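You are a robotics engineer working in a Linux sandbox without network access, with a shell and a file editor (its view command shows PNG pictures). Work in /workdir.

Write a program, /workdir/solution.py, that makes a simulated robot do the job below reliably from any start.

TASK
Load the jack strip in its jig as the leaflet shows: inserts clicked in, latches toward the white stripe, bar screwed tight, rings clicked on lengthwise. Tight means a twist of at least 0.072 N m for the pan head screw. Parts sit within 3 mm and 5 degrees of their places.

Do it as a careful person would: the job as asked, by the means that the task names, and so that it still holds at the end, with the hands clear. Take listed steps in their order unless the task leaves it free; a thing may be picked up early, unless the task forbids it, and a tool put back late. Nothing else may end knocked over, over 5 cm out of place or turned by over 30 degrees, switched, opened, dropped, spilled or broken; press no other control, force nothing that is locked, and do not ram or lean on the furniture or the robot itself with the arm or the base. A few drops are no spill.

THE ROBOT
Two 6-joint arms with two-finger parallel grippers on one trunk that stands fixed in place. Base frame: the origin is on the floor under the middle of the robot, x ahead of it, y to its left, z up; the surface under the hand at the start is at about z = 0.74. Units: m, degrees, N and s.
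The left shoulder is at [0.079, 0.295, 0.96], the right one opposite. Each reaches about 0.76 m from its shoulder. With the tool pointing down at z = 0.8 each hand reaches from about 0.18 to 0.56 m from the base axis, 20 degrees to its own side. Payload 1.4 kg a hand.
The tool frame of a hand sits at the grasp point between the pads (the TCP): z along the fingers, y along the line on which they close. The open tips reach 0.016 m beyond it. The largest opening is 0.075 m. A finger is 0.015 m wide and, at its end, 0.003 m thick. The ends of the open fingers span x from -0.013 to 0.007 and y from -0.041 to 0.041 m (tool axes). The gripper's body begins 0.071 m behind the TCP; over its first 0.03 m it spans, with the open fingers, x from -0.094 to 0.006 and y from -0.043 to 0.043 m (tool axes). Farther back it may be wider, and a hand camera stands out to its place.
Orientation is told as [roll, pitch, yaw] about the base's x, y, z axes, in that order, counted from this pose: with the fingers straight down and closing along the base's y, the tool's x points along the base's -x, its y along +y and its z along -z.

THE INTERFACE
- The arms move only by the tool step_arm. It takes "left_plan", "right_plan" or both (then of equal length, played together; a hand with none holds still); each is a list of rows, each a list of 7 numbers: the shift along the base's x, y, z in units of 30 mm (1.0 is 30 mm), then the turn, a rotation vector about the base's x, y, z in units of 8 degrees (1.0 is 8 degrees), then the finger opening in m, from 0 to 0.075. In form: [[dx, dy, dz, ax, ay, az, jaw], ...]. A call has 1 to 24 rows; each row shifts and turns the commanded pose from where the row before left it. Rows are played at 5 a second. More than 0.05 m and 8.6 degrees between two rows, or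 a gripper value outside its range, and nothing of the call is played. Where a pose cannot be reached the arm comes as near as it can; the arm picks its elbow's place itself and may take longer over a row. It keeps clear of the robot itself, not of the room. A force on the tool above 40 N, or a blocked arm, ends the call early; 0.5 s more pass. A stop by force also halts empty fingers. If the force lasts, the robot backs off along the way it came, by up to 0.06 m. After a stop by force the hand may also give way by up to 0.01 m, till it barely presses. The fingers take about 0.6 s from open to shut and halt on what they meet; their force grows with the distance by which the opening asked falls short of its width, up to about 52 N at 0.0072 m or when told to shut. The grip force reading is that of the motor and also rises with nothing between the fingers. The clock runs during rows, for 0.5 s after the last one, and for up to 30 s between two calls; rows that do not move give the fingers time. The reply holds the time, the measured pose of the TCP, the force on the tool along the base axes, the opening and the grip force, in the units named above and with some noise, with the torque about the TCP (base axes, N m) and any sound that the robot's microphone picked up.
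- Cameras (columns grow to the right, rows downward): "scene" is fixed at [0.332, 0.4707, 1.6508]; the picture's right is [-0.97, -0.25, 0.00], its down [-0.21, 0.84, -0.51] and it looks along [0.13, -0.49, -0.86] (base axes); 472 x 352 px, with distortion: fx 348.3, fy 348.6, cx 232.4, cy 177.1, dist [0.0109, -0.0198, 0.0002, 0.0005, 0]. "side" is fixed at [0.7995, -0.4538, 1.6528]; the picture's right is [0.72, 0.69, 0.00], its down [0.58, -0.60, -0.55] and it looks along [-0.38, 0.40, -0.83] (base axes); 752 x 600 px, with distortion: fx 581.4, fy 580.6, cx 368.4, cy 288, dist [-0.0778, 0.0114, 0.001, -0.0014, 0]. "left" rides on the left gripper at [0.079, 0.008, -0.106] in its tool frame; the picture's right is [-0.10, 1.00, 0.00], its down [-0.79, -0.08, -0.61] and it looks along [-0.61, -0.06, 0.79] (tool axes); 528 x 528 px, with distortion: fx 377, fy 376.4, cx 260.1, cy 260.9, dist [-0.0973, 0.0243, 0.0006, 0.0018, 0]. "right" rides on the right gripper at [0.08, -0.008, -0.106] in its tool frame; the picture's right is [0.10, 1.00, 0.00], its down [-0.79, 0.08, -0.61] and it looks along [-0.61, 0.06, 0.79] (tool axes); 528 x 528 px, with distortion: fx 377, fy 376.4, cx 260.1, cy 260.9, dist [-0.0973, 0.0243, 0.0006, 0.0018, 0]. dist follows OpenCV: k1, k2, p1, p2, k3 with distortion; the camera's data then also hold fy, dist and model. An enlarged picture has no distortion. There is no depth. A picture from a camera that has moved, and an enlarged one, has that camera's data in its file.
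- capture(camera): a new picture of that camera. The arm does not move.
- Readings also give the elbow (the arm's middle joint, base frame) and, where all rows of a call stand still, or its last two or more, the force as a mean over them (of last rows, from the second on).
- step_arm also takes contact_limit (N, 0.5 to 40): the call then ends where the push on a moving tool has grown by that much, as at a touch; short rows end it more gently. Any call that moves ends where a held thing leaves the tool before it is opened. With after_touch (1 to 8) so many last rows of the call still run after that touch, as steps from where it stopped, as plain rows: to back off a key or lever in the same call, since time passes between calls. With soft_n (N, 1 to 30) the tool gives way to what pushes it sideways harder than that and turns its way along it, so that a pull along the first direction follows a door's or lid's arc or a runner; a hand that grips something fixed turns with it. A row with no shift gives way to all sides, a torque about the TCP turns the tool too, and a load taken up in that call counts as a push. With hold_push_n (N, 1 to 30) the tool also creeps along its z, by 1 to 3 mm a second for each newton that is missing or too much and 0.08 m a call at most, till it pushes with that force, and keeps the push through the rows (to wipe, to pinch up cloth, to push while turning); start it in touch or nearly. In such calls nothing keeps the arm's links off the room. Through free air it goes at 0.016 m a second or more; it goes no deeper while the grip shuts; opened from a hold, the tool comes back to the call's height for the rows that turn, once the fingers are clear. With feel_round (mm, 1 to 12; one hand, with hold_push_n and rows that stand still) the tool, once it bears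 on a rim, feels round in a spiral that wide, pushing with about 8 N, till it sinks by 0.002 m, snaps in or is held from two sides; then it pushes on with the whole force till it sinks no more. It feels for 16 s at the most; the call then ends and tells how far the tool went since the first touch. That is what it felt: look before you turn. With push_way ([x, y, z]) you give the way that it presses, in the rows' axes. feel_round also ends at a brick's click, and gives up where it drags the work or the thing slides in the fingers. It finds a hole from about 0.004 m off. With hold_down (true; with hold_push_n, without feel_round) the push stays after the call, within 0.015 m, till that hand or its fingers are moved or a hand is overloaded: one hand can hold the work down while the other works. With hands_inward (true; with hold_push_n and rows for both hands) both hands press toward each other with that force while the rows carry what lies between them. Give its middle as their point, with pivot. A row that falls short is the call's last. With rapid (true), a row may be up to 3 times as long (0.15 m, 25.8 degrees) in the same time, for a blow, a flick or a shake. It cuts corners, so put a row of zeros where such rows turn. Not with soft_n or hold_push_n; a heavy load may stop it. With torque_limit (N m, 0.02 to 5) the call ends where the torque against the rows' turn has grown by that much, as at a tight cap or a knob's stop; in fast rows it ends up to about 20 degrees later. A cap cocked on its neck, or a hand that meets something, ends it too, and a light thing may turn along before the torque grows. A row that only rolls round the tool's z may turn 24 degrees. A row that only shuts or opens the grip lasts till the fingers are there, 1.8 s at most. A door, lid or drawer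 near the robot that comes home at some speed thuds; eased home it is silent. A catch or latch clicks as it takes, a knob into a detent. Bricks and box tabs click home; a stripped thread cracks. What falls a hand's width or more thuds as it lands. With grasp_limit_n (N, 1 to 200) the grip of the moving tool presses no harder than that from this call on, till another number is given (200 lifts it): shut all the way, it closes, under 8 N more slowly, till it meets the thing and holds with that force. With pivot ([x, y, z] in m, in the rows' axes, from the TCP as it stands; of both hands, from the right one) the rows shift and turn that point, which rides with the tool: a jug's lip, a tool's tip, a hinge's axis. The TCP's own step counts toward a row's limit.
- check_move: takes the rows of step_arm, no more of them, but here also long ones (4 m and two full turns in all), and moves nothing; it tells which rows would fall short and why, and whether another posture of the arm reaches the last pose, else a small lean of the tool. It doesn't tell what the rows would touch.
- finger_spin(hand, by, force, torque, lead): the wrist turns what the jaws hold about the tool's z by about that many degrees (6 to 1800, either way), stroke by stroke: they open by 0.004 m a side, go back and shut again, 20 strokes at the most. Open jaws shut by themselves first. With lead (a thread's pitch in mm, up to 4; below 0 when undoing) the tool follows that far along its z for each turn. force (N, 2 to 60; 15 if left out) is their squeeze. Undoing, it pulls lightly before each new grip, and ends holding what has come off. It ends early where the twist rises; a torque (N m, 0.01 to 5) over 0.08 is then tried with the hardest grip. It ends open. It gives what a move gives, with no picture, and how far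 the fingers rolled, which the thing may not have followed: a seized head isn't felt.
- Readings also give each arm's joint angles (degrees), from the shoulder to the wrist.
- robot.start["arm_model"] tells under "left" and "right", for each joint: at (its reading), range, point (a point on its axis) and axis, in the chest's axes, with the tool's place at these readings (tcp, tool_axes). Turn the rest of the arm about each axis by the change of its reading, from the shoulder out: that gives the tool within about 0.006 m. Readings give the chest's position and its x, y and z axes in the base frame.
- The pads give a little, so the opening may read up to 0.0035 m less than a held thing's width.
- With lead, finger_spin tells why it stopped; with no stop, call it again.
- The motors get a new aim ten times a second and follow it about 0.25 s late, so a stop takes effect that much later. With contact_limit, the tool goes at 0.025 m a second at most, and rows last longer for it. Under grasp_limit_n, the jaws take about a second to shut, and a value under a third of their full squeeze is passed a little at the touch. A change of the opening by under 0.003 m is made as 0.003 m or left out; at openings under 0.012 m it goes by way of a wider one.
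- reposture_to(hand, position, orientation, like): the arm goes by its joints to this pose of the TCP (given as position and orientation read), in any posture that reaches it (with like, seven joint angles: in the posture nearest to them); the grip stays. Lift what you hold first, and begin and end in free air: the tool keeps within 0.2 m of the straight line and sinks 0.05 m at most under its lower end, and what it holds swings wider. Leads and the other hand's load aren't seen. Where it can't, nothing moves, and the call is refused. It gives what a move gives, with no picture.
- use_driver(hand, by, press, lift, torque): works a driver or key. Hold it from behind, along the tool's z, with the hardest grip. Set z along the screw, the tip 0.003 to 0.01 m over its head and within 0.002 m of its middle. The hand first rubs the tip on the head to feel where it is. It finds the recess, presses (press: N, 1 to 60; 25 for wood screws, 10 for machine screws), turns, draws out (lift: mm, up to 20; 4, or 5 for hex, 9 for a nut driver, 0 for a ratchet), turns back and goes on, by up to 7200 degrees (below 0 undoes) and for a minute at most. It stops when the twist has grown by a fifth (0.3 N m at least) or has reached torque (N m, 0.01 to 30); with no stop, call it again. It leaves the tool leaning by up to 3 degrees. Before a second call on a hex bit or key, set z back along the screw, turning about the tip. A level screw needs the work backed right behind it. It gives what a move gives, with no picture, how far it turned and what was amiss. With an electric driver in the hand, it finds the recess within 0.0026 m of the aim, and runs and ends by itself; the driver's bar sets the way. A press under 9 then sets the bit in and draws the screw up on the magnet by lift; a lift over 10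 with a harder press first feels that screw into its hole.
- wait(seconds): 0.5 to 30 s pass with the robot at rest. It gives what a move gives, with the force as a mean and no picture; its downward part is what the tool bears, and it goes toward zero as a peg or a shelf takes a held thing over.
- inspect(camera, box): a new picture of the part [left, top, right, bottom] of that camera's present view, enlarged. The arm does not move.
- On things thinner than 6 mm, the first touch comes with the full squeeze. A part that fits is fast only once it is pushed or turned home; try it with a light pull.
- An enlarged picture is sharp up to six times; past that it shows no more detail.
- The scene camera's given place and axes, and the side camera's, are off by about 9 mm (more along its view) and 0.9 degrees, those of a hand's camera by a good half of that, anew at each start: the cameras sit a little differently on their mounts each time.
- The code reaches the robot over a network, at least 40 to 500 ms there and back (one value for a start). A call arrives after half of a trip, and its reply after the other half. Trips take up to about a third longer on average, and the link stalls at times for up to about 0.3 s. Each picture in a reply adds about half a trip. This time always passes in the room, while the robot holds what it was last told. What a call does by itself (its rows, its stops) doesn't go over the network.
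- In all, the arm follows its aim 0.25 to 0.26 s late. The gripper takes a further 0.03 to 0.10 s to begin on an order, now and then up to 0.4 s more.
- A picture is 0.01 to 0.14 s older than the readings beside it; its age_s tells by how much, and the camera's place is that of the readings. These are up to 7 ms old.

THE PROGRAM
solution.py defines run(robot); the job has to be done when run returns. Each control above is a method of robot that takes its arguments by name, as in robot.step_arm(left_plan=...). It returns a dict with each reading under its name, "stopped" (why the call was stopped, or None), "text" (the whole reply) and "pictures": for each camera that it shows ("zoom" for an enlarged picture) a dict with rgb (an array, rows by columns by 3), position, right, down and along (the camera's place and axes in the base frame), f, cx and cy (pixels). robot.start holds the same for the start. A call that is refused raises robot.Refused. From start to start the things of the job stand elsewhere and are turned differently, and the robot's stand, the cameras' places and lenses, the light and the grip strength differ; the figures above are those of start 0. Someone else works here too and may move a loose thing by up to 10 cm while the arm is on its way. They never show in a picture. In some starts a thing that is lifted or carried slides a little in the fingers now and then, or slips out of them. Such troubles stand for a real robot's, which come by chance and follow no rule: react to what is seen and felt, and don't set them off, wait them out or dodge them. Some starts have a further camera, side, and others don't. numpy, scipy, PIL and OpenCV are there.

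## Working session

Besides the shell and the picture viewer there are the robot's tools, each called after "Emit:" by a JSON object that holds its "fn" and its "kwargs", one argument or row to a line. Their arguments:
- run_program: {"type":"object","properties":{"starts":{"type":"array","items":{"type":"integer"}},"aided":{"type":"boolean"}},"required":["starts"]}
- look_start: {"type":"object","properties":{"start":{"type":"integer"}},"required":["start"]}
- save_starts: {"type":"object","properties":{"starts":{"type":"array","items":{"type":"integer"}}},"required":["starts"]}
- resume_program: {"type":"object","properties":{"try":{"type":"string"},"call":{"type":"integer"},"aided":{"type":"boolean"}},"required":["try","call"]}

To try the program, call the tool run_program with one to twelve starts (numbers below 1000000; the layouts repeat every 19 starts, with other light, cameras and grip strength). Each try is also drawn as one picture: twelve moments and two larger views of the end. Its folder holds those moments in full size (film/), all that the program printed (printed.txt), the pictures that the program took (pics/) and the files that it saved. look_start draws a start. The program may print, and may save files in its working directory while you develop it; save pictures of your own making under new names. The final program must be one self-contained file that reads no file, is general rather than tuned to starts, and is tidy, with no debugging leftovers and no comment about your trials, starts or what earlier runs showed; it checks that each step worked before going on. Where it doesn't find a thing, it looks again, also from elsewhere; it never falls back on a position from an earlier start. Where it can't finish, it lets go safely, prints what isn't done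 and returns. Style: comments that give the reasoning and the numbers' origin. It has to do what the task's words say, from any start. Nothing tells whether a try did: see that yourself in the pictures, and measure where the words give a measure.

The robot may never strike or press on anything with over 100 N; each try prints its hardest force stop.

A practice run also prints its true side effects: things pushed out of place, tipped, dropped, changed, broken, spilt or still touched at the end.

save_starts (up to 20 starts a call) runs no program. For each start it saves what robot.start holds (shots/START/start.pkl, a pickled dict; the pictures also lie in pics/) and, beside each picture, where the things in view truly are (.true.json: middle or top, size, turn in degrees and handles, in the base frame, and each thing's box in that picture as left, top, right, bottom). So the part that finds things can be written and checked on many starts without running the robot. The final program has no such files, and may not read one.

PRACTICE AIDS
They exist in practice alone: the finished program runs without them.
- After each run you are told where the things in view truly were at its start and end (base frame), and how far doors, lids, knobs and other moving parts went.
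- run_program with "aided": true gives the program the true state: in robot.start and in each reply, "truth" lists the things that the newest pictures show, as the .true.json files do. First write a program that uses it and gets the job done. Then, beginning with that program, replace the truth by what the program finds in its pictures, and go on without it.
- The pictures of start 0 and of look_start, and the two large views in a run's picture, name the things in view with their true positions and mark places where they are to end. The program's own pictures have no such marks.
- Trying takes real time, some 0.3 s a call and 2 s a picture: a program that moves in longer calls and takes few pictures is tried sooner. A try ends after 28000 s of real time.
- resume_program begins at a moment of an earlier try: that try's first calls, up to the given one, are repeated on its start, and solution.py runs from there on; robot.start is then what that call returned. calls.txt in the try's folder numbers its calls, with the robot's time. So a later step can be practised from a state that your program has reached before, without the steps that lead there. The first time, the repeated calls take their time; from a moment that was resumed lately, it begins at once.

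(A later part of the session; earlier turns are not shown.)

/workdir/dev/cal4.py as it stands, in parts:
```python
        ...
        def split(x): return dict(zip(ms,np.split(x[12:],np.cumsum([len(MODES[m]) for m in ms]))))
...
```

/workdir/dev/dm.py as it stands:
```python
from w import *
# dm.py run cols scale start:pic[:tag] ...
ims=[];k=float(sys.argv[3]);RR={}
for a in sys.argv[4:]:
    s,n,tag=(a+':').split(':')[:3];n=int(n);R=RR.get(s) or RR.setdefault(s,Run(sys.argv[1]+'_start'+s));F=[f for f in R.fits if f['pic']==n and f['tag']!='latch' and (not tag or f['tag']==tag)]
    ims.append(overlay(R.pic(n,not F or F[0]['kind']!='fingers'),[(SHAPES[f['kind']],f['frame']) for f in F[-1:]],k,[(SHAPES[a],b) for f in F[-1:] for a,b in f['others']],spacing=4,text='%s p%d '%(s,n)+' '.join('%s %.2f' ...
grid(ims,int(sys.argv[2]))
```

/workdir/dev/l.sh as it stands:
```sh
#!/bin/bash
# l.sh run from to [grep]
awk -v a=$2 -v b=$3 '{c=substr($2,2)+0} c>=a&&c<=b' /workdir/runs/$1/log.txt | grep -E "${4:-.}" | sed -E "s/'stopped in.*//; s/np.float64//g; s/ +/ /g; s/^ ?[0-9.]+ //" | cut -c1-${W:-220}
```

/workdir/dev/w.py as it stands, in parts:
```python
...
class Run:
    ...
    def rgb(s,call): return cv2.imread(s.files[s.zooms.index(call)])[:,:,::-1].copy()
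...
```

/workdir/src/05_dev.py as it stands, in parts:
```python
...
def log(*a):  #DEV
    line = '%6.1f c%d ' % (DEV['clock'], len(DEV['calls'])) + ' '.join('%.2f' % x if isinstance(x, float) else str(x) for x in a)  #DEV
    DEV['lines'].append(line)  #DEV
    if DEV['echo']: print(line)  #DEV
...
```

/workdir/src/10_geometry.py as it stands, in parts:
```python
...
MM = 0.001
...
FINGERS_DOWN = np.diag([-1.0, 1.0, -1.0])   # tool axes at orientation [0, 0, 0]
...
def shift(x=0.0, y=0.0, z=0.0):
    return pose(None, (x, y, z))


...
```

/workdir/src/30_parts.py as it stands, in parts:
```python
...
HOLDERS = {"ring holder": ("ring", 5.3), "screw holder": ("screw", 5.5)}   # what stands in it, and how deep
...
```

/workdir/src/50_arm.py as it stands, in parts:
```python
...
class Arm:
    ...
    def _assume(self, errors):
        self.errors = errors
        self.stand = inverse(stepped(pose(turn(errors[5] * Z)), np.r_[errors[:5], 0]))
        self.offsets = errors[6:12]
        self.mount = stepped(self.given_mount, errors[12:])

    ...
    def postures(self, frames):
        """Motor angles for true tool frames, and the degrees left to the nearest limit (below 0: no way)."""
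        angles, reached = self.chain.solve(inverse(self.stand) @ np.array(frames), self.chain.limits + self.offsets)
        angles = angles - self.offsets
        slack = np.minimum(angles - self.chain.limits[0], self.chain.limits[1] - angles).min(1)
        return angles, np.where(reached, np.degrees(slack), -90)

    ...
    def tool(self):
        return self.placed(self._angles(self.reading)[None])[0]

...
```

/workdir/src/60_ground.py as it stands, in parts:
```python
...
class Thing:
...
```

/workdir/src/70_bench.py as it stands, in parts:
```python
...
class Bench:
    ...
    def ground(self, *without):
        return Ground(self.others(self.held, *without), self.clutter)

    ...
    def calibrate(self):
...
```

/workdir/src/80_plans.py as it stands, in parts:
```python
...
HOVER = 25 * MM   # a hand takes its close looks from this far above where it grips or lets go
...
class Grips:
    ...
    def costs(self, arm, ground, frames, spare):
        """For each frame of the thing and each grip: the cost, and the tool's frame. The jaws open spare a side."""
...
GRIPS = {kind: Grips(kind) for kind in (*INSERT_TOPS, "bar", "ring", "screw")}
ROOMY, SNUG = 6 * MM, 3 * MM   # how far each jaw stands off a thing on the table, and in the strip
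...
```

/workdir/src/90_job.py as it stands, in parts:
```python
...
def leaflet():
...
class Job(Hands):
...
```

```bash
cd /workdir/dev; python3 dm.py 028 4 .5 59:491:none 59:494:none 59:497:none 59:500:none 59:518:none 59:573:none 59:668:none 59:789:none; W=200 ./l.sh 028_start59 1105 1140 'mv|fit spot|RELE' | sed -E 's/ T \[[^]]*\]//'; python3 - <<'E'
import pickle
D=pickle.load(open('/workdir/runs/028_start59/dev.pkl','rb'))
for i in range(1100,1128):
    c=D['calls'][i]
    if c[0]=='step_arm': print(i+1,c[2]['left_joint angles'])
E
```

```text
c1105 mv l 1 [ -0. -108.7 72.5] lag [ 3.3 -1.3 5.1 -0.4 -0.9 0.2] F [-7.4 6.3 -0.2] jaw 7.80 39.20 
c1108 mv l 1 [ -7.3 -102.8 59.5] lag [-0.8 2.6 -2.7 0.7 0.3 0.2] F [ 8.3 -6.7 -1.3] jaw 7.80 39.60 
c1109 mv l 4 [ -4.8 -104.9 60.7] lag [ 1.7 0.5 2.2 0.1 -0.3 0.2] F [ 2.3 -1.8 0.7] jaw 7.80 39.40 
c1111 mv l 5 [ 0.1 -110. 81.1] lag [ 4.3 -2.5 4.5 -0.5 -0.9 0.1] F [-6.9 7.1 -0.9] jaw 7.80 39.00 
c1113 mv l 1 [ -9.4 -99.8 66.6] lag [ 0.1 1.1 -2.1 0.4 0. 0.2] F [ 7.4 -6.6 -1.7] jaw 7.80 39.40 
c1115 mv l 1 [ -4.9 -101.5 71.4] lag [ 2.1 -0.7 1.6 0. -0.3 0.4] F [-7.4 6.9 -0.2] jaw 7.80 39.40 
c1117 mv l 1 [ -6. -102.2 69.7] lag [ 1.8 -0.4 0.8 0.2 -0.1 0.6] F [ 4.5 -3.8 0. ] jaw 7.80 39.20 
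c1119 mv l 2 [ -4.8 -101.9 70.1] lag [ 0.5 0.9 -0.7 0.5 0.1 0.6] F [ 8.5 -8.2 -0.5] jaw 7.80 38.40 
c1121 mv l 2 [ -3.9 -101.8 69. ] lag [-0.5 2.2 -3.5 0.7 0.4 0.7] F [ 7.5 -6.8 0. ] jaw 7.80 39.40 
c1123 mv l 1 [ -3.5 -102.2 70. ] lag [-0.1 2. -2. 0.7 0.3 0.6] F [10.3 -8.7 -0.2] jaw 7.80 38.80 
c1124 mv l 7 [ -3.6 -103.3 61.5] lag [-0.3 0.9 -0.8 0.5 0.2 0.6] F [ 8.7 -8. 1.7] jaw 7.80 39.50 
c1126 mv l 2 [ -1.3 -103.9 61.4] lag [-0.3 0.7 0.3 0.3 0. 0.6] F [-8.2 7.8 -1.2] jaw 7.80 38.90 
c1127 mv l 3 [ -0.6 -104.5 62.4] lag [ 0.4 0.1 1.3 0.1 -0.2 0.3] F [-7.4 6.1 0.4] jaw 21.00 0.10 
c1128 mv l 1 [ -1.2 -104.2 61.9] lag [ 0.2 0.1 -1.2 0.2 -0.1 0.1] F [ 6.7 -5.7 -0.1] jaw 21.00 0.00 
c1129 mv l 5 [ 0.5 -104.6 86.4] lag [ 2. -0.5 -0.1 -0.1 -0.3 0. ] F [-7.7 6.9 -0.6] jaw 21.00 0.10 
c1130 mv l 0 [ 1.9 -105.6 86.9] lag [ 1.4 -0.9 0.6 -0.1 -0.2 0.1] F [-7. 6. -1.5] jaw 21.00 0.10 reset 
c1132 fit spot p494 screw [ -3.8 -111.1 30. 1.6 -15.4 -89.7] 0.29 [ -3.83 0.94 -4. -8.81 -10.81 -0.15]
c1133 mv l 36 [-114.7 414.2 176.5] lag [154.4 -41.7 3.1 1.2 -7.7 -22.2] F [5.4 2.3 1.2] jaw 21.00 0.00 
c1134 mv l 36 [-264.8 450.6 175. ] lag [ 0.6 0. -1.3 0. -0. -0.4] F [4. 1.5 1.4] jaw 21.00 0.10 
c1135 mv r 27 [ -39.5 -110.6 154.8] lag [ 0.4 0. -0.6 0. 0.1 0.3] F [1.5 0.1 1.7] jaw 75.00 0.00 
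c1136 mv r 27 [ -39.5 -110.6 154.8] lag [ 0.4 0. -0.6 0. 0.1 0.3] F [2.2 0.8 0.7] jaw 75.00 0.00 
c1138 fit spot p497 screw [ -1. -116.3 33.1 19. 1.4 -89.5] 0.32 [ -1.04 -4.28 -0.95 13.02 -11.19 -0.18]
c1139 mv r 27 [ 2.3 -128.6 157.7] lag [ 0.1 -0. -1.9 -0.2 0. 0.6] F [-2.3 -0.3 -1.9] jaw 75.00 0.00 
c1140 mv r 27 [ 2.3 -128.6 157.6] lag [ 0.1 -0. -1.9 -0.1 0. 0.6] F [-1.7 0.1 -1.3] jaw 75.00 0.00 
1102 [42.1, 69.6, 0.0, 29.5, 47.0, 79.4, -12.8]
1105 [42.1, 70.1, 0.0, 27.8, 47.6, 79.3, -13.1]
1108 [42.1, 70.4, 0.0, 28.4, 48.0, 79.3, -12.9]
1109 [42.1, 70.2, 0.0, 28.8, 47.0, 79.3, -12.9]
1111 [42.2, 70.2, 0.0, 25.8, 48.8, 79.3, -12.9]
1113 [42.0, 69.4, 0.0, 28.4, 48.7, 79.2, -12.9]
1115 [41.8, 70.0, 0.0, 26.5, 49.0, 79.1, -13.0]
1117 [41.6, 70.3, 0.0, 26.1, 49.4, 79.0, -13.0]
1119 [41.5, 69.4, 0.0, 28.9, 48.4, 78.9, -13.5]
1121 [41.5, 68.3, 0.0, 31.6, 47.1, 78.9, -13.4]
1123 [41.5, 67.8, 0.0, 32.0, 46.9, 78.9, -13.6]
1124 [41.5, 67.4, 0.0, 34.9, 44.3, 78.8, -13.6]
1126 [41.5, 67.0, 0.0, 36.0, 43.4, 78.7, -13.6]
1127 [41.5, 67.0, 0.0, 35.8, 43.3, 78.6, -13.8]
1128 [41.5, 67.0, 0.0, 35.8, 43.5, 78.7, -13.8]
```

View /workdir/pics/m.png

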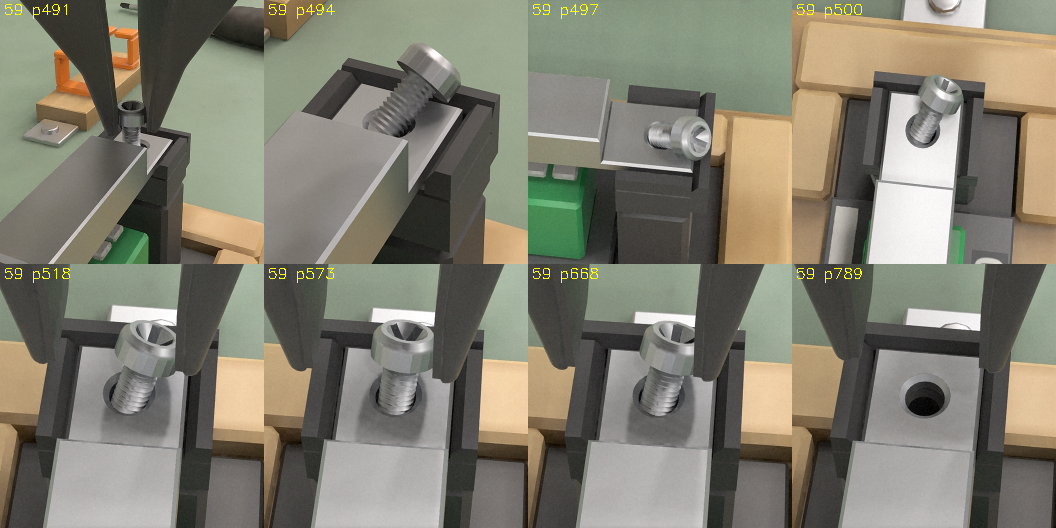

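```bash
cd /workdir/dev && cat sv.py | head -30; cat > el.py <<'E'
import sys,glob,re,pickle,numpy as np
for d in sorted(sum((glob.glob('/workdir/runs/'+a) for a in sys.argv[1:]),[])):
    D=pickle.load(open(d+'/dev.pkl','rb'));cur=None;out={}
    for l in open(d+'/log.txt'):
        w=l.split();c=int(w[1][1:])
        if w[2]=='STEP': cur=' '.join(w[4:]);out[cur]=dict(n=0,e=[],t='',m='')
        if not cur: continue
        o=out[cur]
        if w[2]=='take': o['t']=w[4]+w[5][0]+re.findall(r'-?\d+',l[l.index('['):])[1];side=w[5]
        if w[2]=='miss':
            o['n']+=1;k=c-1
            while side+'_joint angles' not in D['calls'][k][2]: k-=1
            o['e'].append(D['calls'][k][2][side+'_joint angles'][3]);o['m']=' '.join('%.1f'%float(x) for x in l[l.index('[')+1:].split()[:3])
    print(d[-2:],' | '.join('%s %s e%d n%d%s'%(k.replace('insert in port ','').replace('left ','L').replace('right ','R'),o['t'],min(o['e']),o['n'],' (%s)'%o['m'] if 'screw' in k else '') for k,o in out.items() if o['e'] and (min(o['e'])<41 or o['n']>14 or 'screw' in k)))
E
python3 el.py '021*' '028*'
```

```text
# replay the first survey of a run on its stored pictures
from w import *
import re
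class Fake:
    def __init__(s,R,side):
        s.R=R;s.side=side;s.stand=shift(-.505,0,-.768)
    def look(s,point=None,width=None):
        p=s.R.pic(s.n)
        if point is None: return p
        for m in range(s.n+1,s.end):
            q=s.R.pic(m)
            if np.abs(q.eye-p.eye).max()<.003 and np.abs(q.pixels(point)-q.size/2).max()<40 and .7<q.span(point,width)/528<1.4: return q
        k=528/p.span(point,width);c=p.pixels(point)
        rgb=cv2.warpAffine(p.rgb,np.array([[k,0,264-k*c[0]],[0,k,264-k*c[1]]]),(528,528),flags=cv2.INTER_CUBIC)
        q=Picture(dict(rgb=rgb,f=p.f*k,cx=264+k*(p.centre[0]-c[0]),cy=264+k*(p.centre[1]-c[1])),p.camera,p.blinds);q.number=-s.n;return q
def replay(name):
    R=Run(name);B=Bench.__new__(Bench);B.strip=Thing('strip',np.eye(4));B.things=[B.strip];B.held=None
    arms={s:Fake(R,s) for s in('left','right')};B.table_colour={}
    for i,p in enumerate(R.D['pics']):
        a=arms[p['side']]
        if a not in B.table_colour and p['data']['f']<450 and not [f for f in R.fits if f['pic']==i]:
            q=R.pic(i);B.table_colour[a]=np.median(q.rgb[~silhouette(q,q.blinds,10)],axis=0)
    first=[i for i,l in enumerate(R.D['lines']) if 'STEP' in l][0]
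    scans=[int(l.split('scan p')[1]) for l in R.D['lines'][:first] if 'scan p' in l]
    def sweep():
        for n,e in zip(scans,scans[1:]+[scans[-1]+4]):
            a=arms[R.D['pics'][n]['side']];a.n,a.end=n,e;yield a
    B.sweep=sweep;t=time.time();DEV['lines'].clear();B.survey()
    print(name,len(B.things),'%.0fs'%(time.time()-t));print('; '.join(re.sub(r'.*adopt (\S+) (.*) \[ *(\S+) +(\S+) +(\S+).*\]',r'\1 \2 \3 \4 \5',l) for l in DEV['lines'] if 'adopt' in l))
if __name__=='__main__':
47 red 6 0 9.46l-25 e40 n10 | yellow 2 0 8.29r-35 e35 n14 | green 5 0 7.13r-25 e37 n9 | Lscrew 0 2.68l5 e57 n5 (0.2 -0.1 0.5) | Rscrew 0 12.27l-35 e38 n12 (0.0 1.0 -0.3) | Lring 0 7.50r-35 e39 n4 | Rring 0 1.52r-20 e38 n6
48 red 6 0 9.60l-25 e34 n8 | yellow 2 0 7.98l-30 e64 n15 | white 3 0 3.66l-15 e37 n10 | white 8 0 3.52r-10 e39 n4 | bar 0 2.88l-25 e38 n5 | Lscrew 0 3.14l10 e76 n4 (0.1 -0.8 0.4) | Rscrew 0 11.19l-35 e48 n4 (-0.7 1.6 -0.2)
49 blue 1 0 0.13l-5 e40 n13 | yellow 2 0 2.75l-10 e36 n12 | white 3 0 3.56l-15 e37 n5 | white 8 0 3.11r-5 e28 n17 | white 8 1  e40 n14 | bar 0 9.71l-25 e38 n6 | Lscrew 0 3.13l10 e67 n6 (0.6 -0.1 4.0) | Rscrew 0 15.00l-34 e45 n9 (-0.9 1.2 -0.3)
50 blue 1 0 0.05l-0 e40 n13 | green 10 0 7.06r0 e39 n7 | white 3 0 3.56l-10 e38 n19 | white 8 0 3.55r-10 e38 n8 | Lscrew 0 1.23l5 e81 n4 (0.0 -0.1 1.4) | Rscrew 0 10.34l-35 e45 n10 (-0.2 1.1 -0.4) | Lring 0 6.30r-30 e35 n11
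51 blue 1 0 0.24l0 e40 n12 | blue 7 1 0.65r-10 e40 n6 | red 6 0 3.96r-15 e31 n13 | yellow 2 0 6.96r-30 e28 n17 | white 3 0 3.53l-10 e38 n9 | Lscrew 0 1.04l-0 e70 n5 (-0.0 0.1 0.5) | Rscrew 0 9.40l-35 e47 n5 (0.1 -0.2 -1.0)
52 white 3 0 3.61l-15 e44 n15 | Lscrew 0 1.17l5 e62 n5 (0.1 -0.4 3.4) | Lscrew 1 1.60l5 e73 n5 (-0.3 0.1 2.0) | Rscrew 0 25.89r-34 e86 n6 (0.2 -0.3 -0.0)
53 blue 1 0 0.22l-5 e40 n8 | yellow 2 0 2.76l-10 e35 n8 | white 8 0 3.56r-10 e36 n8 | Lscrew 0 3.36l10 e73 n4 (-0.4 -0.5 0.9) | Rscrew 0 10.61l-35 e41 n4 (-0.6 1.3 -0.3)
54 blue 1 0 0.18l0 e40 n7 | green 5 0 7.06r-25 e39 n10 | white 3 0 3.52l-10 e34 n6 | Lscrew 0 1.60l5 e66 n5 (-0.1 -0.3 0.2) | Rscrew 0 11.30l-34 e46 n9 (0.1 0.9 1.9)
55 blue 4 0 0.66l-10 e38 n12 | red 6 0 9.48l-25 e47 n22 | yellow 2 0 2.69l-5 e41 n16 | green 5 0 3.54l-15 e37 n18 | white 3 0 3.52l-10 e40 n6 | Lscrew 0 1.15l5 e64 n5 (-0.1 -0.1 -0.5) | Rscrew 0 11.41l-35 e40 n8 (-0.2 1.6 -0.2)
56 red 6 0 9.50l-26 e36 n15 | green 5 0 7.94r-25 e38 n8 | white 8 1 3.56r-15 e33 n19 | bar 0 2.20l-25 e39 n28
57 red 6 0 9.42l-25 e38 n10 | yellow 2 0 7.86r-35 e43 n17 | white 8 1 8.08l-30 e35 n5 | Lscrew 0 1.63l5 e69 n9 (0.1 -0.4 1.3) | Rscrew 0 11.15l-35 e42 n8 (0.1 0.8 3.1)
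58 blue 1 0 0.53l-10 e38 n11 | red 6 0 9.82l-30 e32 n15 | yellow 2 0 7.05r-30 e32 n14 | yellow 9 0 0.51r-10 e53 n16 | green 5 0 6.94l-25 e29 n12 | white 3 0 5.31l-20 e30 n10 | bar 0 3.60l-30 e35 n6 | Lscrew 0 5.26l25 e74 n5 (-0.1 -0.2 0.7) | Lscrew 1 4.17l10 e57 n20 (0.9 -1.8 10.7) | Lscrew 2  e56 n9 (-3.2 -2.4 9.4) | Lscrew 3  e52 n31 (1.7 0.5 -0.5) | Lscrew 4  e30 n24 (-0.5 0.1 4.3)
59 yellow 2 0 2.46l-0 e32 n12 | green 5 0 3.19l-15 e41 n17 | white 3 2 3.17l-5 e36 n9 | white 8 0 3.67r-10 e39 n7 | Lscrew 0 1.02l0 e59 n7 (-0.0 0.8 0.1) | Rscrew 0 8.93l-30 e25 n18 (2.9 -1.8 0.8)
60 white 3 0 3.57l-10 e35 n8 | white 8 0 3.52r-10 e37 n7 | bar 0 2.32l-25 e47 n15 | Lscrew 0 1.74l5 e61 n6 (-0.2 -0.3 -0.0) | Rscrew 0 9.91l-35 e43 n9 (-0.4 0.7 0.4)
61 blue 1 0 1.70l-5 e37 n13 | yellow 2 0 3.20l-10 e33 n11 | yellow 9 0 0.55r-10 e45 n16 | white 3 0 3.65l-15 e36 n10 | white 8 0 3.64r-15 e40 n5 | Lscrew 0 4.25l-20 e65 n10 (0.1 0.1 -0.2) | Rscrew 0 13.30l-35 e32 n5 (-0.5 0.9 -0.9)
62 red 6 0 9.44l-25 e36 n10 | white 3 0 3.55l-15 e40 n6 | white 8 0 3.52r-10 e35 n6 | bar 0 3.85l-25 e40 n7 | Lscrew 0 2.03l5 e67 n4 (-0.1 -0.0 0.4) | Rscrew 0 10.95l-36 e42 n8 (-0.4 0.9 -0.5) | Rring 0 1.33r-15 e40 n11
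63 yellow 2 0 2.56l-5 e40 n17 | white 8 0 3.73r-15 e36 n6 | bar 0 1.74l-20 e38 n14 | Lscrew 0 1.16l0 e67 n4 (0.2 -0.7 0.5) | Rscrew 0 8.88l-35 e43 n9 (-0.3 0.7 -0.6)
64 red 6 1 4.70r-15 e26 n14 | green 5 0 5.47l-20 e30 n4 | white 3 0 3.54l-15 e40 n6 | white 8 0 5.38r-10 e40 n7 | bar 0 2.90l-25 e37 n8 | Lscrew 0 4.25l-20 e54 n6 (0.7 -0.2 2.1) | Rscrew 0 10.45l-36 e38 n5 (0.0 0.0 -1.0)
65 blue 1 0 0.19l0 e38 n11 | blue 7 0 0.54r-10 e40 n10 | yellow 2 0 2.58l-5 e39 n8 | white 3 0 3.60l-10 e37 n10 | white 8 0 3.26r-5 e32 n9 | Lscrew 0 1.58l5 e41 n10 (-0.1 -0.3 2.1) | Lscrew 1 1.66l5 e71 n20 (-0.0 -1.3 5.5) | Lscrew 2  e72 n15 (-2.1 -2.7 2.4) | Lscrew 3  e72 n14 (0.3 1.4 4.2) | Rscrew 6 26.41r-34 e86 n7 (-0.2 -0.4 0.4)
66 red 6 0 4.94r-20 e35 n12 | yellow 2 0 8.21r-35 e39 n22 | green 5 0 7.09r-25 e39 n12 | white 8 0 3.61r-15 e42 n17 | Lscrew 0 2.64l5 e60 n7 (-0.0 -0.2 0.3) | Rscrew 1 9.21l-35 e45 n7 (-0.5 0.0 2.7) | Lring 0 7.76r-35 e36 n16
67 red 6 0 9.53l-25 e33 n9 | yellow 2 0 7.94l-30 e63 n16 | yellow 9 0 0.50r-10 e53 n16 | white 3 0 3.61l-15 e37 n7 | white 8 0 3.53r-10 e37 n5 | bar 0 2.69l-25 e37 n9 | Lscrew 0 2.66l10 e45 n9 (-0.3 -0.9 2.4) | Rscrew 0 10.97l-35 e39 n7 (-0.3 1.2 1.6)
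68 blue 1 0 0.20l-5 e32 n9 | red 6 0 3.57r-15 e38 n16 | yellow 2 0 2.77l-10 e39 n12 | white 3 0 3.55l-15 e39 n6 | white 8 0 3.12r-5 e38 n8 | bar 0 9.71l-25 e36 n6 | Lscrew 0 2.95l10 e55 n5 (0.1 -0.3 1.6) | Rscrew 0 11.13l-34 e43 n7 (-0.4 0.6 -0.7)
69 blue 1 0 0.04l0 e38 n12 | green 10 0 7.17r0 e36 n8 | white 3 0 3.56l-10 e38 n5 | white 8 0 3.56r-10 e39 n10 | Lscrew 0 1.18l5 e59 n6 (0.1 -0.2 1.4) | Rscrew 0 10.98l-35 e37 n8 (-0.1 1.0 -0.5) | Lring 0 7.45r-30 e37 n14
70 blue 1 0 0.28l0 e39 n10 | yellow 2 0 7.30r-30 e29 n14 | white 3 0 3.55l-10 e36 n8 | Lscrew 0 1.09l0 e68 n7 (0.3 -0.2 1.2) | Rscrew 0 12.76l-34 e42 n10 (-0.4 -1.6 0.9)
```

```bash
cd /workdir/dev && W=100 ./l.sh 028_start65 0 9999 'STEP.*screw|TROU'; n=$(grep 'STEP the left screw 0' ../runs/028_start65/log.txt | awk '{print substr($2,2)}'); W=140 ./l.sh 028_start65 $n $((n+110)) 'fit|take|leaving|grip|TROU|over|RELE|NECK|stroke|turned \[' | grep -v 'fit tie' | head -50
```

```text
c553 STEP the left screw 0
c697 TROUBLE it fell out of its hole
c697 STEP the left screw 1
c819 TROUBLE it missed its hole
c819 STEP the left screw 2
c863 TROUBLE it missed its hole
c863 STEP the left screw 3
c1230 STEP the right screw 0
c1247 TROUBLE it is no longer where it was seen
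c1247 STEP the right screw 1
c1341 TROUBLE no hand can get a grip on it
c1341 STEP the right screw 2
c1397 TROUBLE no hand can get a grip on it
c1397 STEP the right screw 3
c1481 TROUBLE no hand can get a grip on it
c1481 STEP the right screw 4
c1582 TROUBLE no hand can get a grip on it
c1582 STEP the right screw 5
c1634 TROUBLE no hand can get a grip on it
c1634 STEP the right screw 6
c553 fit side p328 bar [ 0. -0.1 35.4 0. -0.2 180. ] 0.52 [ 0. -0.14 0.05 0.1 0. -0.01]
c553 RELEASED bar [ 0. -0.14 0.05 0.1 0. -0.01]
c553 take screw 1.58 left 9.00 [ 0. 5. -105.]
c558 fit holder p329 screw holder [ 96.3 334.6 -14. 0.4 -0.3 180. ] 0.59 [ 2.47 -2.95 -1.8 0.23 0.62 0.03]
c559 fit spot p330 screw [ 96.5 359.5 -19.3 0.3 -1.3 179.6] 0.49 [ 0.2 0.1 0.22 0.62 -0.09 0.02]
c563 fit head p331 screw [ 96.7 359.1 -18.9 0.1 -1.8 179.7] 0.58 [ 2.13 -0.82 11.52] [ 2.05 0.3 10.73]
c565 fit head p332 screw [ 96.5 359. -18.9 0.2 -1.8 179.7] 0.57 [ 2.18 -0.81 11.45] [ 1.96 -0.08 10.69]
c567 fit head p333 screw [ 96.5 359. -18.9 0.1 -1.8 179.7] 0.57 [ 2.16 -0.81 11.49] [ 1.98 -0.02 10.75]
c573 at grip [-0.32 0.04 -0.09 0.07 0.13 -0.07]
c574 gripped [ 0.99 0.14 -0. -0.02 -0.25 0.29]
c576 fit held p334 screw [ 94.3 359.4 4.5 24. 1.1 177.8] 0.57 [-0.13 -2.9 -0.66 14.13 -5.46 1.87] [ 0.92 -2.9 22.31]
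c576 leaving [(38.11743632908052)]
c581 fit held p337 screw [ 3.3 113.6 52.3 0.4 0.4 14.9] 0.53 [ 0.54 0.2 -0.98 -0.74 -0.41 0.04] [ 1.46 -2.7 21.33]
c584 fit held p340 screw [ 0.1 113.9 44.4 0.2 0.9 14.9] 0.56 [-0.35 -0.04 0.66 -0.11 0.16 0.36] [ 1.11 -2.74 21.99]
c587 fit held p343 screw [ -0.9 112.7 47.3 0. 0.2 14.9] 0.54 [-0. -0. 0. -0.04 -0.06 0.18] [ 1.11 -2.74 21.99]
c590 fit held p346 screw [ 0.2 111.9 44.3 -0.1 0.1 14.7] 0.57 [ 0.44 0.07 -0.68 -0.17 -0.03 0.28] [ 1.55 -2.68 21.31]
c593 fit held p349 screw [ -2.6 114.1 37.3 0. 0.3 14.7] 0.58 [ 0.06 0.03 -0.14 -0.15 -0.19 0.38] [ 1.62 -2.65 21.17]
c596 fit held p352 screw [ 2.9 110.8 47.8 -0.3 0.1 14.4] 0.57 [-0.24 0.06 0.48 -0.5 0.03 0.52] [ 1.37 -2.6 21.64]
c599 fit held p355 screw [ -3.1 113.5 37. 0.1 0.7 14.7] 0.57 [ 0.3 0.02 -0.54 -0.01 -0.24 0.33] [ 1.67 -2.58 21.1 ]
c602 fit held p358 screw [ -1.2 111.8 40.6 0. 0.1 14.4] 0.59 [-0.06 -0.01 0.12 -0.14 -0.06 0.5 ] [ 1.61 -2.58 21.22]
c605 fit held p361 screw [ 0.8 111.6 42.4 -0.2 0.1 14.5] 0.59 [-0.07 0.08 0.17 -0.49 -0.03 0.46] [ 1.53 -2.5 21.39]
c608 over [-0.05 -0.32 2.13 -0.14 0.27 0.06]
c615 fit spot p366 screw [ -0.8 114.3 34.5 -13.1 -7.4 15. ] 0.29 [ -0.79 2.26 0.52 -11.99 -9.01 0.13]
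c619 fit spot p369 screw [ -2.1 115.5 32.7 -1. 5. 15. ] 0.25 [-2.12 3.47 -1.3 -1.66 4.77 0. ]
c623 fit spot p372 screw [ -1.3 114.8 35.4 -10.9 -7.4 14.9] 0.29 [-1.32 2.78 1.35 -9.84 -8.76 -0.05]
c627 fit spot p375 screw [ -3.4 115.9 30.7 -10.4 4.6 15.1] 0.35 [ -3.42 3.86 -3.33 -10.85 3.19 0.12]
c627 RELEASED screw [ -3.42 3.86 -3.33 -10.85 3.19 0.12]
c632 fit spot p378 screw [ -7.3 113.6 29.3 -22.5 12. 14. ] 0.23 [ -3.86 -2.25 -1.35 -12.98 5.66 -1.04]
c633 NECK 40.52
c639 stroke [ 0.18 -0.01 0.45 -0.11 -0.01 -0.11] 39.90
c641 turned [ 0.19 -0.48 0.77 -0.36 -0.26 0.49]
c643 stroke [-0.93 0.29 0.57 0.17 0.22 -0.21] 39.90
c645 turned [ 1. -0.78 1.59 -0.32 -0.13 0.39]
c651 stroke [-0.12 0.09 0.37 -0.02 0.1 -0.11] 39.90
c653 turned [ 0.9 -1.38 1.08 -0.49 -0.22 0.49]
c660 stroke [ 0.48 0.68 0.85 -0.1 -0. 0.19] 39.90
c662 turned [ 0.6 -1.48 1.3 -0.58 -0.04 0.7 ]
```

```bash
cd /workdir/dev; W=130 ./l.sh 028_start65 697 915 'fit (held|spot|knock|adopt.*screw)|take|leaving|grip|TROU|over|RELE|NECK|HOP' | cut -c1-125 | awk '!/fit held/ || NR%3==0'
```

```text
c697 NECK 40.52
c697 TROUBLE it fell out of its hole
c712 fit adopt p394 screw [-26. 82.6 52.6 -25.5 80.3 -31.9] 0.51 0.17
c712 fit adopt p394 screw [-24.9 57.1 45.6 62.1 59.1 71.9] 0.34 0.61
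c717 fit adopt p396 screw [ -9.8 109.1 -0.3 59.1 -64.1 -77.8] 0.39 0.00
c719 fit adopt p397 screw [-22.6 93.1 4.3 52.7 72.9 88.5] 0.36 0.20
c728 fit adopt p402 screw holder [ 94.3 334. -11.1 -0.4 0.1 179.7] 0.72 0.71
c728 fit adopt p402 screw [ 90.9 358.3 -19.8 0.1 -0.3 -90.3] 0.22 0.00
c728 fit adopt p402 screw [ 94.2 308.9 -16.7 -0.4 0.1 179.3] 0.59 0.52
c752 take screw 1.66 left 9.00 [ 0. 5. -106.]
c758 fit spot p414 screw [ 96.3 308.1 -19.2 -0.2 -1.5 179.5] 0.51 [ 0.22 0.04 -0.08 0.94 -0.12 0.02]
c770 at grip [ 0.39 0.93 0.48 0.22 -0.34 -0.07]
c771 gripped [-0.92 2.01 0.22 0.15 0.19 -0.1 ]
c773 leaving [(0.9721427615993019)]
c784 fit held p427 screw [ 0.1 112.7 46. 0.1 -0. 14.6] 0.51 [-0.08 0. 0.12 -0.08 -0.01 0.61] [ 2.36 0.2 22.62]
c789 over [-3.36 -2.07 5.6 -0.89 0.55 0.02]
c801 over [-2.02 0.16 5.29 -0.07 0.42 -0.07]
c805 over [-1.85 -1.33 4.44 -0.51 0.37 -0.07]
c805 HOP
c807 over [-0.95 -1.19 5.1 -0.46 0.31 -0.04]
c807 HOP
c809 over [-1.66 -2. 4.37 -0.75 0.41 -0.08]
c809 HOP
c811 over [-0.48 -1.65 5.45 -0.65 0.36 -0.18]
c811 HOP
c813 over [ 0.12 -0.48 5.83 -0.7 0.09 -0.05]
c815 over [ 0.01 -1.06 5.64 -1.31 0.17 0.05]
c817 over [-0.03 -1.16 5.62 -1.55 0.05 -0.03]
c819 over [-0.04 -1.28 5.54 -1.85 0.12 -0.06]
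c819 TROUBLE it missed its hole
c827 leaving [(0.7955198904976458)]
c837 fit held p474 screw [ -0.7 111. 48.4 -0.1 -0.1 15.1] 0.51 [ 0.03 -0.01 -0.03 0.06 0.02 -0.22] [ 2.18 0.11 22.54]
c842 over [ 0.02 -1.14 8.09 -1.57 0.23 0.37]
c857 over [-2.26 -1.42 2.85 -0.55 0.48 0.09]
c859 over [-2.23 -1.84 2.71 -0.8 0.54 -0.12]
c861 over [-1.91 -2.24 2.53 -1.32 0.87 -0.39]
c863 over [-2.11 -2.74 2.44 -2.07 1.29 -0.74]
c863 TROUBLE it missed its hole
c871 leaving [(0.5567639465982479)]
c881 fit held p511 screw [ -0.5 111.4 48.1 -0. 0.1 15. ] 0.53 [-0.02 -0.01 0.04 0.06 0.03 -0.19] [ 2.18 0.09 22.54]
c889 over [-3.18 -1.72 5.28 -1.08 0.86 -0.08]
c895 over [ 1.41 2.14 4.33 0.03 -0.14 0.19]
c895 HOP
c897 over [ 1.34 1.67 4.33 0.13 -0.36 0.16]
c897 HOP
c899 over [ 1.15 1.69 4.29 0.38 -0.36 0.19]
c899 HOP
c901 over [ 0.09 1.62 4.3 0.42 -0.34 0.28]
c901 HOP
c903 over [ 0.44 1.31 4.55 0.63 -0.46 0.27]
c903 HOP
c905 over [ 0.31 1.4 4.24 0.94 -0.42 0.19]
c912 fit spot p538 screw [ 0.2 114.9 37. 2.4 -0. 15. ] 0.43 [0.18 2.87 3.03 2.34 0.29 0.04]
c912 RELEASED screw [0.18 2.87 3.03 2.34 0.29 0.04]
```

```bash
cd /workdir/dev && python3 dm.py 028 4 .5 65:333:none 65:334:none 65:361:none 65:366:none 65:378:none 65:427:none 65:474:none 65:538:none; W=200 ./l.sh 028_start65 779 815 'mv|miss' | sed -E 's/ T \[[^]]*\]//' | cut -c1-110;  W=200 ./l.sh 028_start65 560 576 'mv' | sed -E 's/ T \[[^]]*\]//' | cut -c1-120; grep calib ../runs/028_start65/log.txt | tail -8 | sed -n '2p;8p' | tr -s ' '
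```

```text
c779 mv l 1 [ 0.7 119.2 70.3] lag [ 0.1 2.1 -0.1 0.4 0.3 -0.1] F [ 4.1 -1.3 0.8] jaw 7.70 44.20 
c781 miss [-0.14 1.92 -0.59 0.17 0.23 0.35]
c782 mv l 1 [ 0.8 118.4 68.4] lag [ 0.2 2. -1.8 0.5 0.1 -0. ] F [ 2.9 -0.7 0.6] jaw 7.70 44.30 
c784 miss [ 0.08 0.74 -2.33 0.09 -0. 0.25]
c785 mv l 2 [ 0.4 118.4 64.7] lag [-0.3 1.9 0.6 0.4 -0. 0. ] F [ 3.2 -0.7 1.7] jaw 7.70 44.20 
c787 miss [-0.51 0.6 0.34 -0.02 -0.04 0.26]
c788 mv l 5 [ -2.1 116.2 60.7] lag [-3. -0.2 5.2 -0.4 0.7 -0.2] F [-1.2 1. 8.1] jaw 7.70 44.20 
c789 miss [-3.36 -2.07 5.6 -0.89 0.55 0.02]
c790 mv l 4 [ 0.2 116.1 65.5] lag [-0.5 0.2 -1.4 -0.3 0.2 -0. ] F [-0.6 0.8 -1.6] jaw 7.70 43.80 
c791 miss [-0.94 -1.29 -1.91 -0.73 -0.02 -0.28]
c792 mv l 1 [ 1.6 116.6 66.5] lag [ 1.2 0.4 0.7 -0.1 -0.1 -0.2] F [-7.9 2.4 0.5] jaw 7.70 44.30 
c793 miss [ 1.96 -0.16 1.68 -0.01 -0.31 -0.38]
c794 mv l 1 [ 2.6 116.7 66.8] lag [ 2.4 0.5 1. -0.1 -0.2 -0.1] F [-3.6 1.5 0.4] jaw 7.70 43.80 
c795 miss [ 1.96 -0.17 0.89 -0.03 -0.2 -0.14]
c796 mv l 1 [ 0.3 118. 64.7] lag [ 0.9 1.7 -0.6 -0. 0.1 -0.1] F [ 4.2 -0.3 0.5] jaw 7.70 43.40 
c797 miss [-1.27 0.74 -1.92 0.13 0.23 -0.08]
c798 mv l 1 [ 0.1 116.6 65. ] lag [ 1.1 1.2 -0.9 0. 0.1 -0.3] F [-2.8 0.9 -0.4] jaw 7.70 44.40 
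c799 miss [-0.11 0.32 -0.84 0.13 0.06 -0.09]
c800 mv l 5 [ -1.6 116.7 61.9] lag [-1. 0.7 4. -0.1 0.4 -0.3] F [3.7 0.6 7.1] jaw 7.70 44.10 
c801 miss [-2.02 0.16 5.29 -0.07 0.42 -0.07]
c802 mv l 4 [ -0.1 116.2 67.8] lag [ 0.1 -0.2 -1.1 -0.3 0.2 -0.3] F [-4.3 1.2 -0.8] jaw 7.70 44.40 
c803 miss [-0.74 -0.51 -0.08 -0.27 0.19 -0.05]
c804 mv l 5 [ -1.1 116.2 61.8] lag [-0.5 -0.2 3.3 -0.5 0.4 -0.2] F [ 4.2 -1.6 4.7] jaw 7.70 44.50 
c805 miss [-1.85 -1.33 4.44 -0.51 0.37 -0.07]
c806 mv l 11 [ 0.4 116.5 63.4] lag [-0. 0. 3.9 -0.4 0.4 -0.1] F [-2.7 1.5 2.6] jaw 7.70 44.10 
c807 miss [-0.95 -1.19 5.1 -0.46 0.31 -0.04]
c808 mv l 11 [ -0.7 115.5 62.8] lag [-1. -0.8 3. -0.7 0.5 -0.2] F [ 5.5 -1. 4.6] jaw 7.70 44.30 
c809 miss [-1.66 -2. 4.37 -0.75 0.41 -0.08]
c810 mv l 11 [ 0.4 115.7 63.6] lag [-0.4 -0.7 4. -0.6 0.4 -0.2] F [-3.5 0.1 3.9] jaw 7.70 44.50 
c811 miss [-0.48 -1.65 5.45 -0.65 0.36 -0.18]
c812 mv l 11 [ 0.3 115.5 64.2] lag [-0.5 -1.2 4.4 -0.6 0.2 -0.3] F [ 5.4 -1.7 6.2] jaw 7.70 44.80 
c813 miss [ 0.12 -0.48 5.83 -0.7 0.09 -0.05]
c814 mv l 2 [ 0.3 115.8 63.3] lag [-0.7 -2.2 5. -1.1 0.3 -0.3] F [-6.3 1.2 4.8] jaw 7.70 43.70 
c815 miss [ 0.01 -1.06 5.64 -1.31 0.17 0.05]
c560 mv l 2 [ 96.3 355.9 15. ] lag [ 0.6 -0. 1.6 -0.1 -0.1 -0.2] F [-0.5 0.2 0.6] jaw 21.20 0.00 
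c561 mv l 3 [ 96.1 355.8 5.3] lag [ 0.8 -0.1 2.5 -0.1 -0.1 -0.3] F [-0.6 0.2 2.2] jaw 21.20 0.00 
c562 mv l 1 [ 95.7 356.3 4. ] lag [ 0.6 0.3 2.2 0.1 -0.1 -0.4] F [ 7.9 -0.4 2.1] jaw 21.20 0.10 
c564 mv l 1 [ 95.7 356.2 3.9] lag [ 1. 0. 2.4 0.2 -0.2 -0.4] F [7.6 0. 3.5] jaw 21.20 0.10 
c566 mv l 1 [ 95.6 356.2 3.9] lag [ 1.2 -0.3 2.8 0.3 -0.3 -0.5] F [ 6.5 -0.7 3. ] jaw 21.20 0.10 
c568 mv l 1 [ 95.4 357.6 3.8] lag [ 1.4 0.9 3.1 0.3 -0.1 -0.3] F [ 1.4 -1. 2.4] jaw 21.20 0.10 
c569 mv l 1 [ 95.4 356.8 3.4] lag [ 1.2 0.9 2.9 0.4 0. -0.3] F [-6.8 0.2 2.3] jaw 21.20 0.10 
c570 mv l 1 [ 95.4 356.9 3.5] lag [ 0.9 1.5 3. 0.4 0.1 -0.3] F [-8.2 -0.9 1.1] jaw 21.20 0.20 
c571 mv l 1 [ 95.4 356.4 3.4] lag [ 0.7 1.5 2.9 0.4 -0.1 -0.3] F [7.9 0.3 3.6] jaw 21.10 0.00 
c572 mv l 1 [ 95.4 356.5 3.4] lag [ 0.5 1.9 2.9 0.4 -0.1 -0.3] F [ 8.9 -0.5 3.3] jaw 21.20 0.00 
c573 mv l 1 [ 95.5 355.9 3.3] lag [ 0.4 1.6 2.8 0.5 0.1 -0.3] F [-9.2 0.9 2.9] jaw 21.10 0.10 
c574 mv l 4 [ 96.8 356. 3.4] lag [ 1.7 1.7 2.9 0.4 -0.3 0. ] F [-8.8 0.3 1.6] jaw 7.90 43.90 
c575 mv l 5 [ 95.3 356.3 26. ] lag [-0.5 0.4 -2.4 0. 0. 0.2] F [-3.4 1.3 -0.9] jaw 7.90 43.50 
 42.5 c17 calib left 5 [498.73 -3.21 771.01 -0.02 0.22 -0.13] [ 0. -0.13 0.12 1.31 -1.03 -1.23] [ 2.68 0.39 -8.6 0.21 0.12 0.16] worst 1.90
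 86.9 c34 calib right 5 [491.76 -0.06 772.48 -0.12 -0.16 -0.26] [ 0. -0.09 0.13 3.95 0.51 2.37] [-0.05 -0.63 -2.49 0.24 1.1 0.06] worst 2.70
```

View /workdir/pics/m.png

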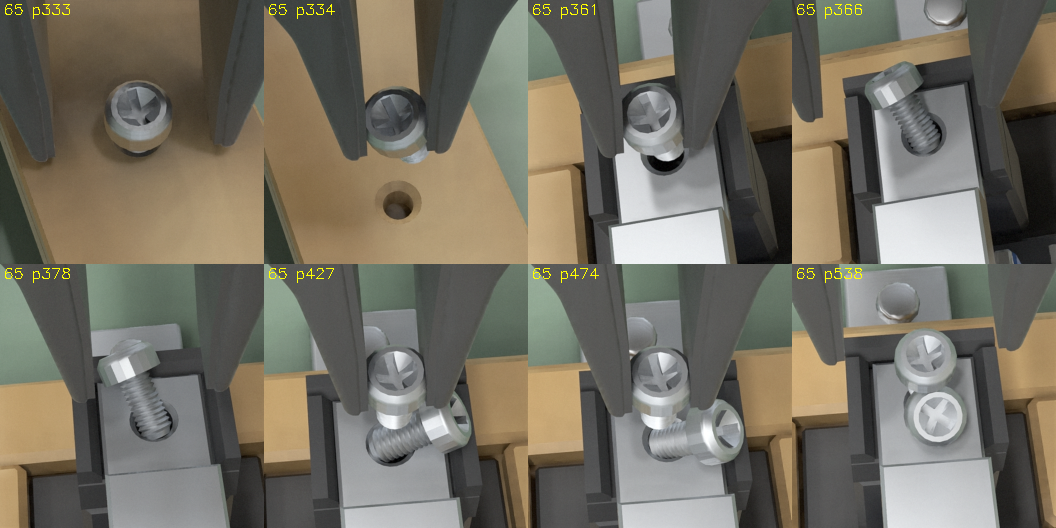

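```bash
cd /workdir/dev && cat > rp.py <<'E'
from w import *
# a Job whose arms are calibrated as in a recorded run, with the strip loaded up to some step
class Replay:
    Refused=RuntimeError
    def __init__(s,R): s.R=R;s.start=R.D['start'];s.i=0
    def __getattr__(s,name):
        def call(**k):
            n,_,r=s.R.D['calls'][s.i];s.i+=1;assert n==name,(n,name,s.i)
            if n=='inspect': r=dict(r,pictures=dict(zoom=dict(r['pictures']['zoom'],rgb=s.R.rgb(s.i))))
            return r
        return call
def job(name,upto):
    R=Run(name);J=Job(Replay(R));cache='/tmp/cal_%s.pkl'%name
    if os.path.exists(cache):
        for a,e in zip(J.arms,pickle.load(open(cache,'rb'))): a._assume(e)
    else: J.calibrate();pickle.dump([a.errors for a in J.arms],open(cache,'wb'))
    for s in leaflet()[:upto]:
        t=Thing(s.kind,s.seat);t.base=J.strip;J.things.append(t)
    for kind in HOLDERS:
        f=[f for f in R.fits if f['tag']=='holder' and f['kind']==kind]
        if f:
            h=Thing(kind,f[0]['frame']);J.things.append(h)
            for y in (-25,25):
                t=Thing(HOLDERS[kind][0],h.frame@shift(0,y*MM,-HOLDERS[kind][1]*MM));t.base=h;J.things.append(t)
    return R,J
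def tilt(tool): return Rotation.from_matrix(tool[:3,:3]@FINGERS_DOWN).as_euler('xyz',degrees=True).round()[1:]
if __name__=='__main__':
  for name,k in (('028_start59',12),('028_start61',12),('028_start63',13),('028_start66',13)):
    R,J=job(name,k);s=leaflet()[k];T=[t for t in J.things if t.kind==s.kind and t.base is not J.strip];T.sort(key=lambda t:t.frame[1,3])
    if k==12: J.things.remove(T.pop())
    t=T[-1];g=J.ground(t);G=GRIPS[s.kind];arm=J.arms[k==13]
    c,tools=G.costs(arm,g,[s.seat],SNUG);c2,t2=G.costs(arm,g,[t.frame],ROOMY);tot=2*c[0]+c2[0]+G.dislikes;print(name,s.name)
    for i in np.argsort(tot)[:6]: print('  tot %.1f seat %.1f take %.1f dis %d'%(tot[i],c[0,i],c2[0,i],G.dislikes[i]),tilt(tools[0,i]),[np.degrees(arm.postures([shift(z=z)@tools[0,i]])[0][0]).round() for z in (0,HOVER)])
  print(np.degrees(arm.chain.limits))
E
time python3 rp.py
```

```text
028_start59 the right screw
  tot 10.3 seat 3.3 take 2.6 dis 1 [-30. -60.] [array([ 42.,  65.,  40.,  40.,  81., -14.]), array([ 42.,  66.,  34.,  46.,  81., -14.])]
  tot 10.3 seat 2.6 take 4.1 dis 1 [-35. -75.] [array([ 40.,  62.,  48.,  35.,  71., -28.]), array([ 40.,  61.,  44.,  40.,  71., -28.])]
  tot 14.0 seat 3.0 take 1.0 dis 7 [-30. -45.] [array([44., 64., 43., 38., 89.,  1.]), array([44., 64., 38., 43., 89.,  1.])]
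  tot 14.0 seat 2.4 take 2.2 dis 7 [-35. -75.] [array([ 40.,  62.,  48.,  35.,  71., -28.]), array([ 40.,  61.,  44.,  40.,  71., -28.])]
  tot 16.8 seat 4.7 take 6.4 dis 1 [-40. -90.] [array([ 38.,  64.,  45.,  38.,  59., -43.]), array([ 38.,  64.,  41.,  43.,  59., -43.])]
  tot 20.0 seat 6.0 take 4.0 dis 4 [-30. -60.] [array([ 42.,  64.,  43.,  39.,  81., -14.]), array([ 42.,  64.,  37.,  45.,  81., -14.])]
028_start61 the right screw
  tot 13.8 seat 4.3 take 4.2 dis 1 [-35. -60.] [array([ 40.,  67.,  41.,  41.,  79., -16.]), array([ 40.,  66.,  36.,  47.,  79., -16.])]
  tot 17.7 seat 4.0 take 2.7 dis 7 [-35. -60.] [array([ 40.,  67.,  41.,  42.,  79., -16.]), array([ 40.,  66.,  35.,  47.,  79., -16.])]
  tot 18.9 seat 5.5 take 6.9 dis 1 [-40. -75.] [array([ 38.,  65.,  46.,  38.,  67., -30.]), array([ 38.,  64.,  42.,  43.,  67., -30.])]
  tot 22.7 seat 5.2 take 5.3 dis 7 [-40. -75.] [array([ 38.,  65.,  46.,  38.,  67., -30.]), array([ 38.,  64.,  41.,  43.,  67., -30.])]
  tot 26.8 seat 8.3 take 6.3 dis 4 [-35. -60.] [array([ 40.,  66.,  43.,  40.,  79., -16.]), array([ 40.,  65.,  38.,  46.,  79., -16.])]
  tot 29.3 seat 8.9 take 10.6 dis 1 [-45. -75.] [array([ 37.,  60.,  58.,  27.,  64., -29.]), array([ 37.,  59.,  55.,  31.,  64., -29.])]
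028_start63 the left ring
  tot 13.0 seat 4.3 take 4.4 dis 0 [-40.  90.] [array([ 30.,  61.,  48.,  51.,  56., -50.]), array([ 30.,  60.,  43.,  57.,  56., -50.])]
  tot 22.7 seat 7.5 take 7.7 dis 0 [-45.  90.] [array([ 29.,  57.,  56.,  43.,  52., -49.]), array([ 29.,  56.,  52.,  48.,  52., -49.])]
  tot 35.7 seat 11.8 take 12.0 dis 0 [-50.  90.] [array([ 28.,  55.,  63.,  36.,  47., -48.]), array([ 28.,  54.,  60.,  40.,  47., -48.])]
  tot 51.8 seat 17.2 take 17.4 dis 0 [-55.  90.] [array([ 27.,  53.,  69.,  28.,  43., -46.]), array([ 27.,  52.,  66.,  32.,  43., -46.])]
  tot 74.0 seat 25.0 take 23.9 dis 0 [-60.  90.] [array([ 25.,  52.,  74.,  20.,  38., -44.]), array([ 25.,  50.,  72.,  24.,  38., -44.])]
  tot inf seat inf take inf dis 0 [  0. -90.] [array([ 33., 118.,  29., -88.,  90.,  64.]), array([ 34., 118.,  29., -88.,  92.,  66.])]
028_start66 the left ring
  tot 8.6 seat 3.2 take 2.2 dis 0 [-35.  90.] [array([ 32.,  63.,  41.,  56.,  59., -53.]), array([ 32.,  64.,  34.,  63.,  59., -53.])]
  tot 12.6 seat 4.1 take 4.3 dis 0 [-40.  90.] [array([ 30.,  59.,  51.,  48.,  55., -53.]), array([ 30.,  58.,  47.,  53.,  55., -53.])]
  tot 22.2 seat 7.3 take 7.6 dis 0 [-45.  90.] [array([ 29.,  56.,  59.,  40.,  50., -52.]), array([ 29.,  55.,  55.,  45.,  50., -52.])]
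  tot 35.0 seat 11.6 take 11.9 dis 0 [-50.  90.] [array([ 28.,  54.,  65.,  33.,  46., -51.]), array([ 28.,  52.,  63.,  37.,  46., -51.])]
  tot 51.0 seat 16.9 take 17.2 dis 0 [-55.  90.] [array([ 26.,  52.,  71.,  25.,  41., -49.]), array([ 27.,  50.,  69.,  29.,  41., -49.])]
  tot 78.2 seat 27.3 take 23.7 dis 0 [-60.  90.] [array([ 25.,  51.,  76.,  17.,  37., -47.]), array([ 25.,  49.,  74.,  21.,  37., -47.])]
[[-148.  -88.   29.  -88.    2. -118.]
 [ 173.  118.  175.   88.  178.  118.]]
real	0m43.242s
user	0m42.251s
sys	0m1.223s
```

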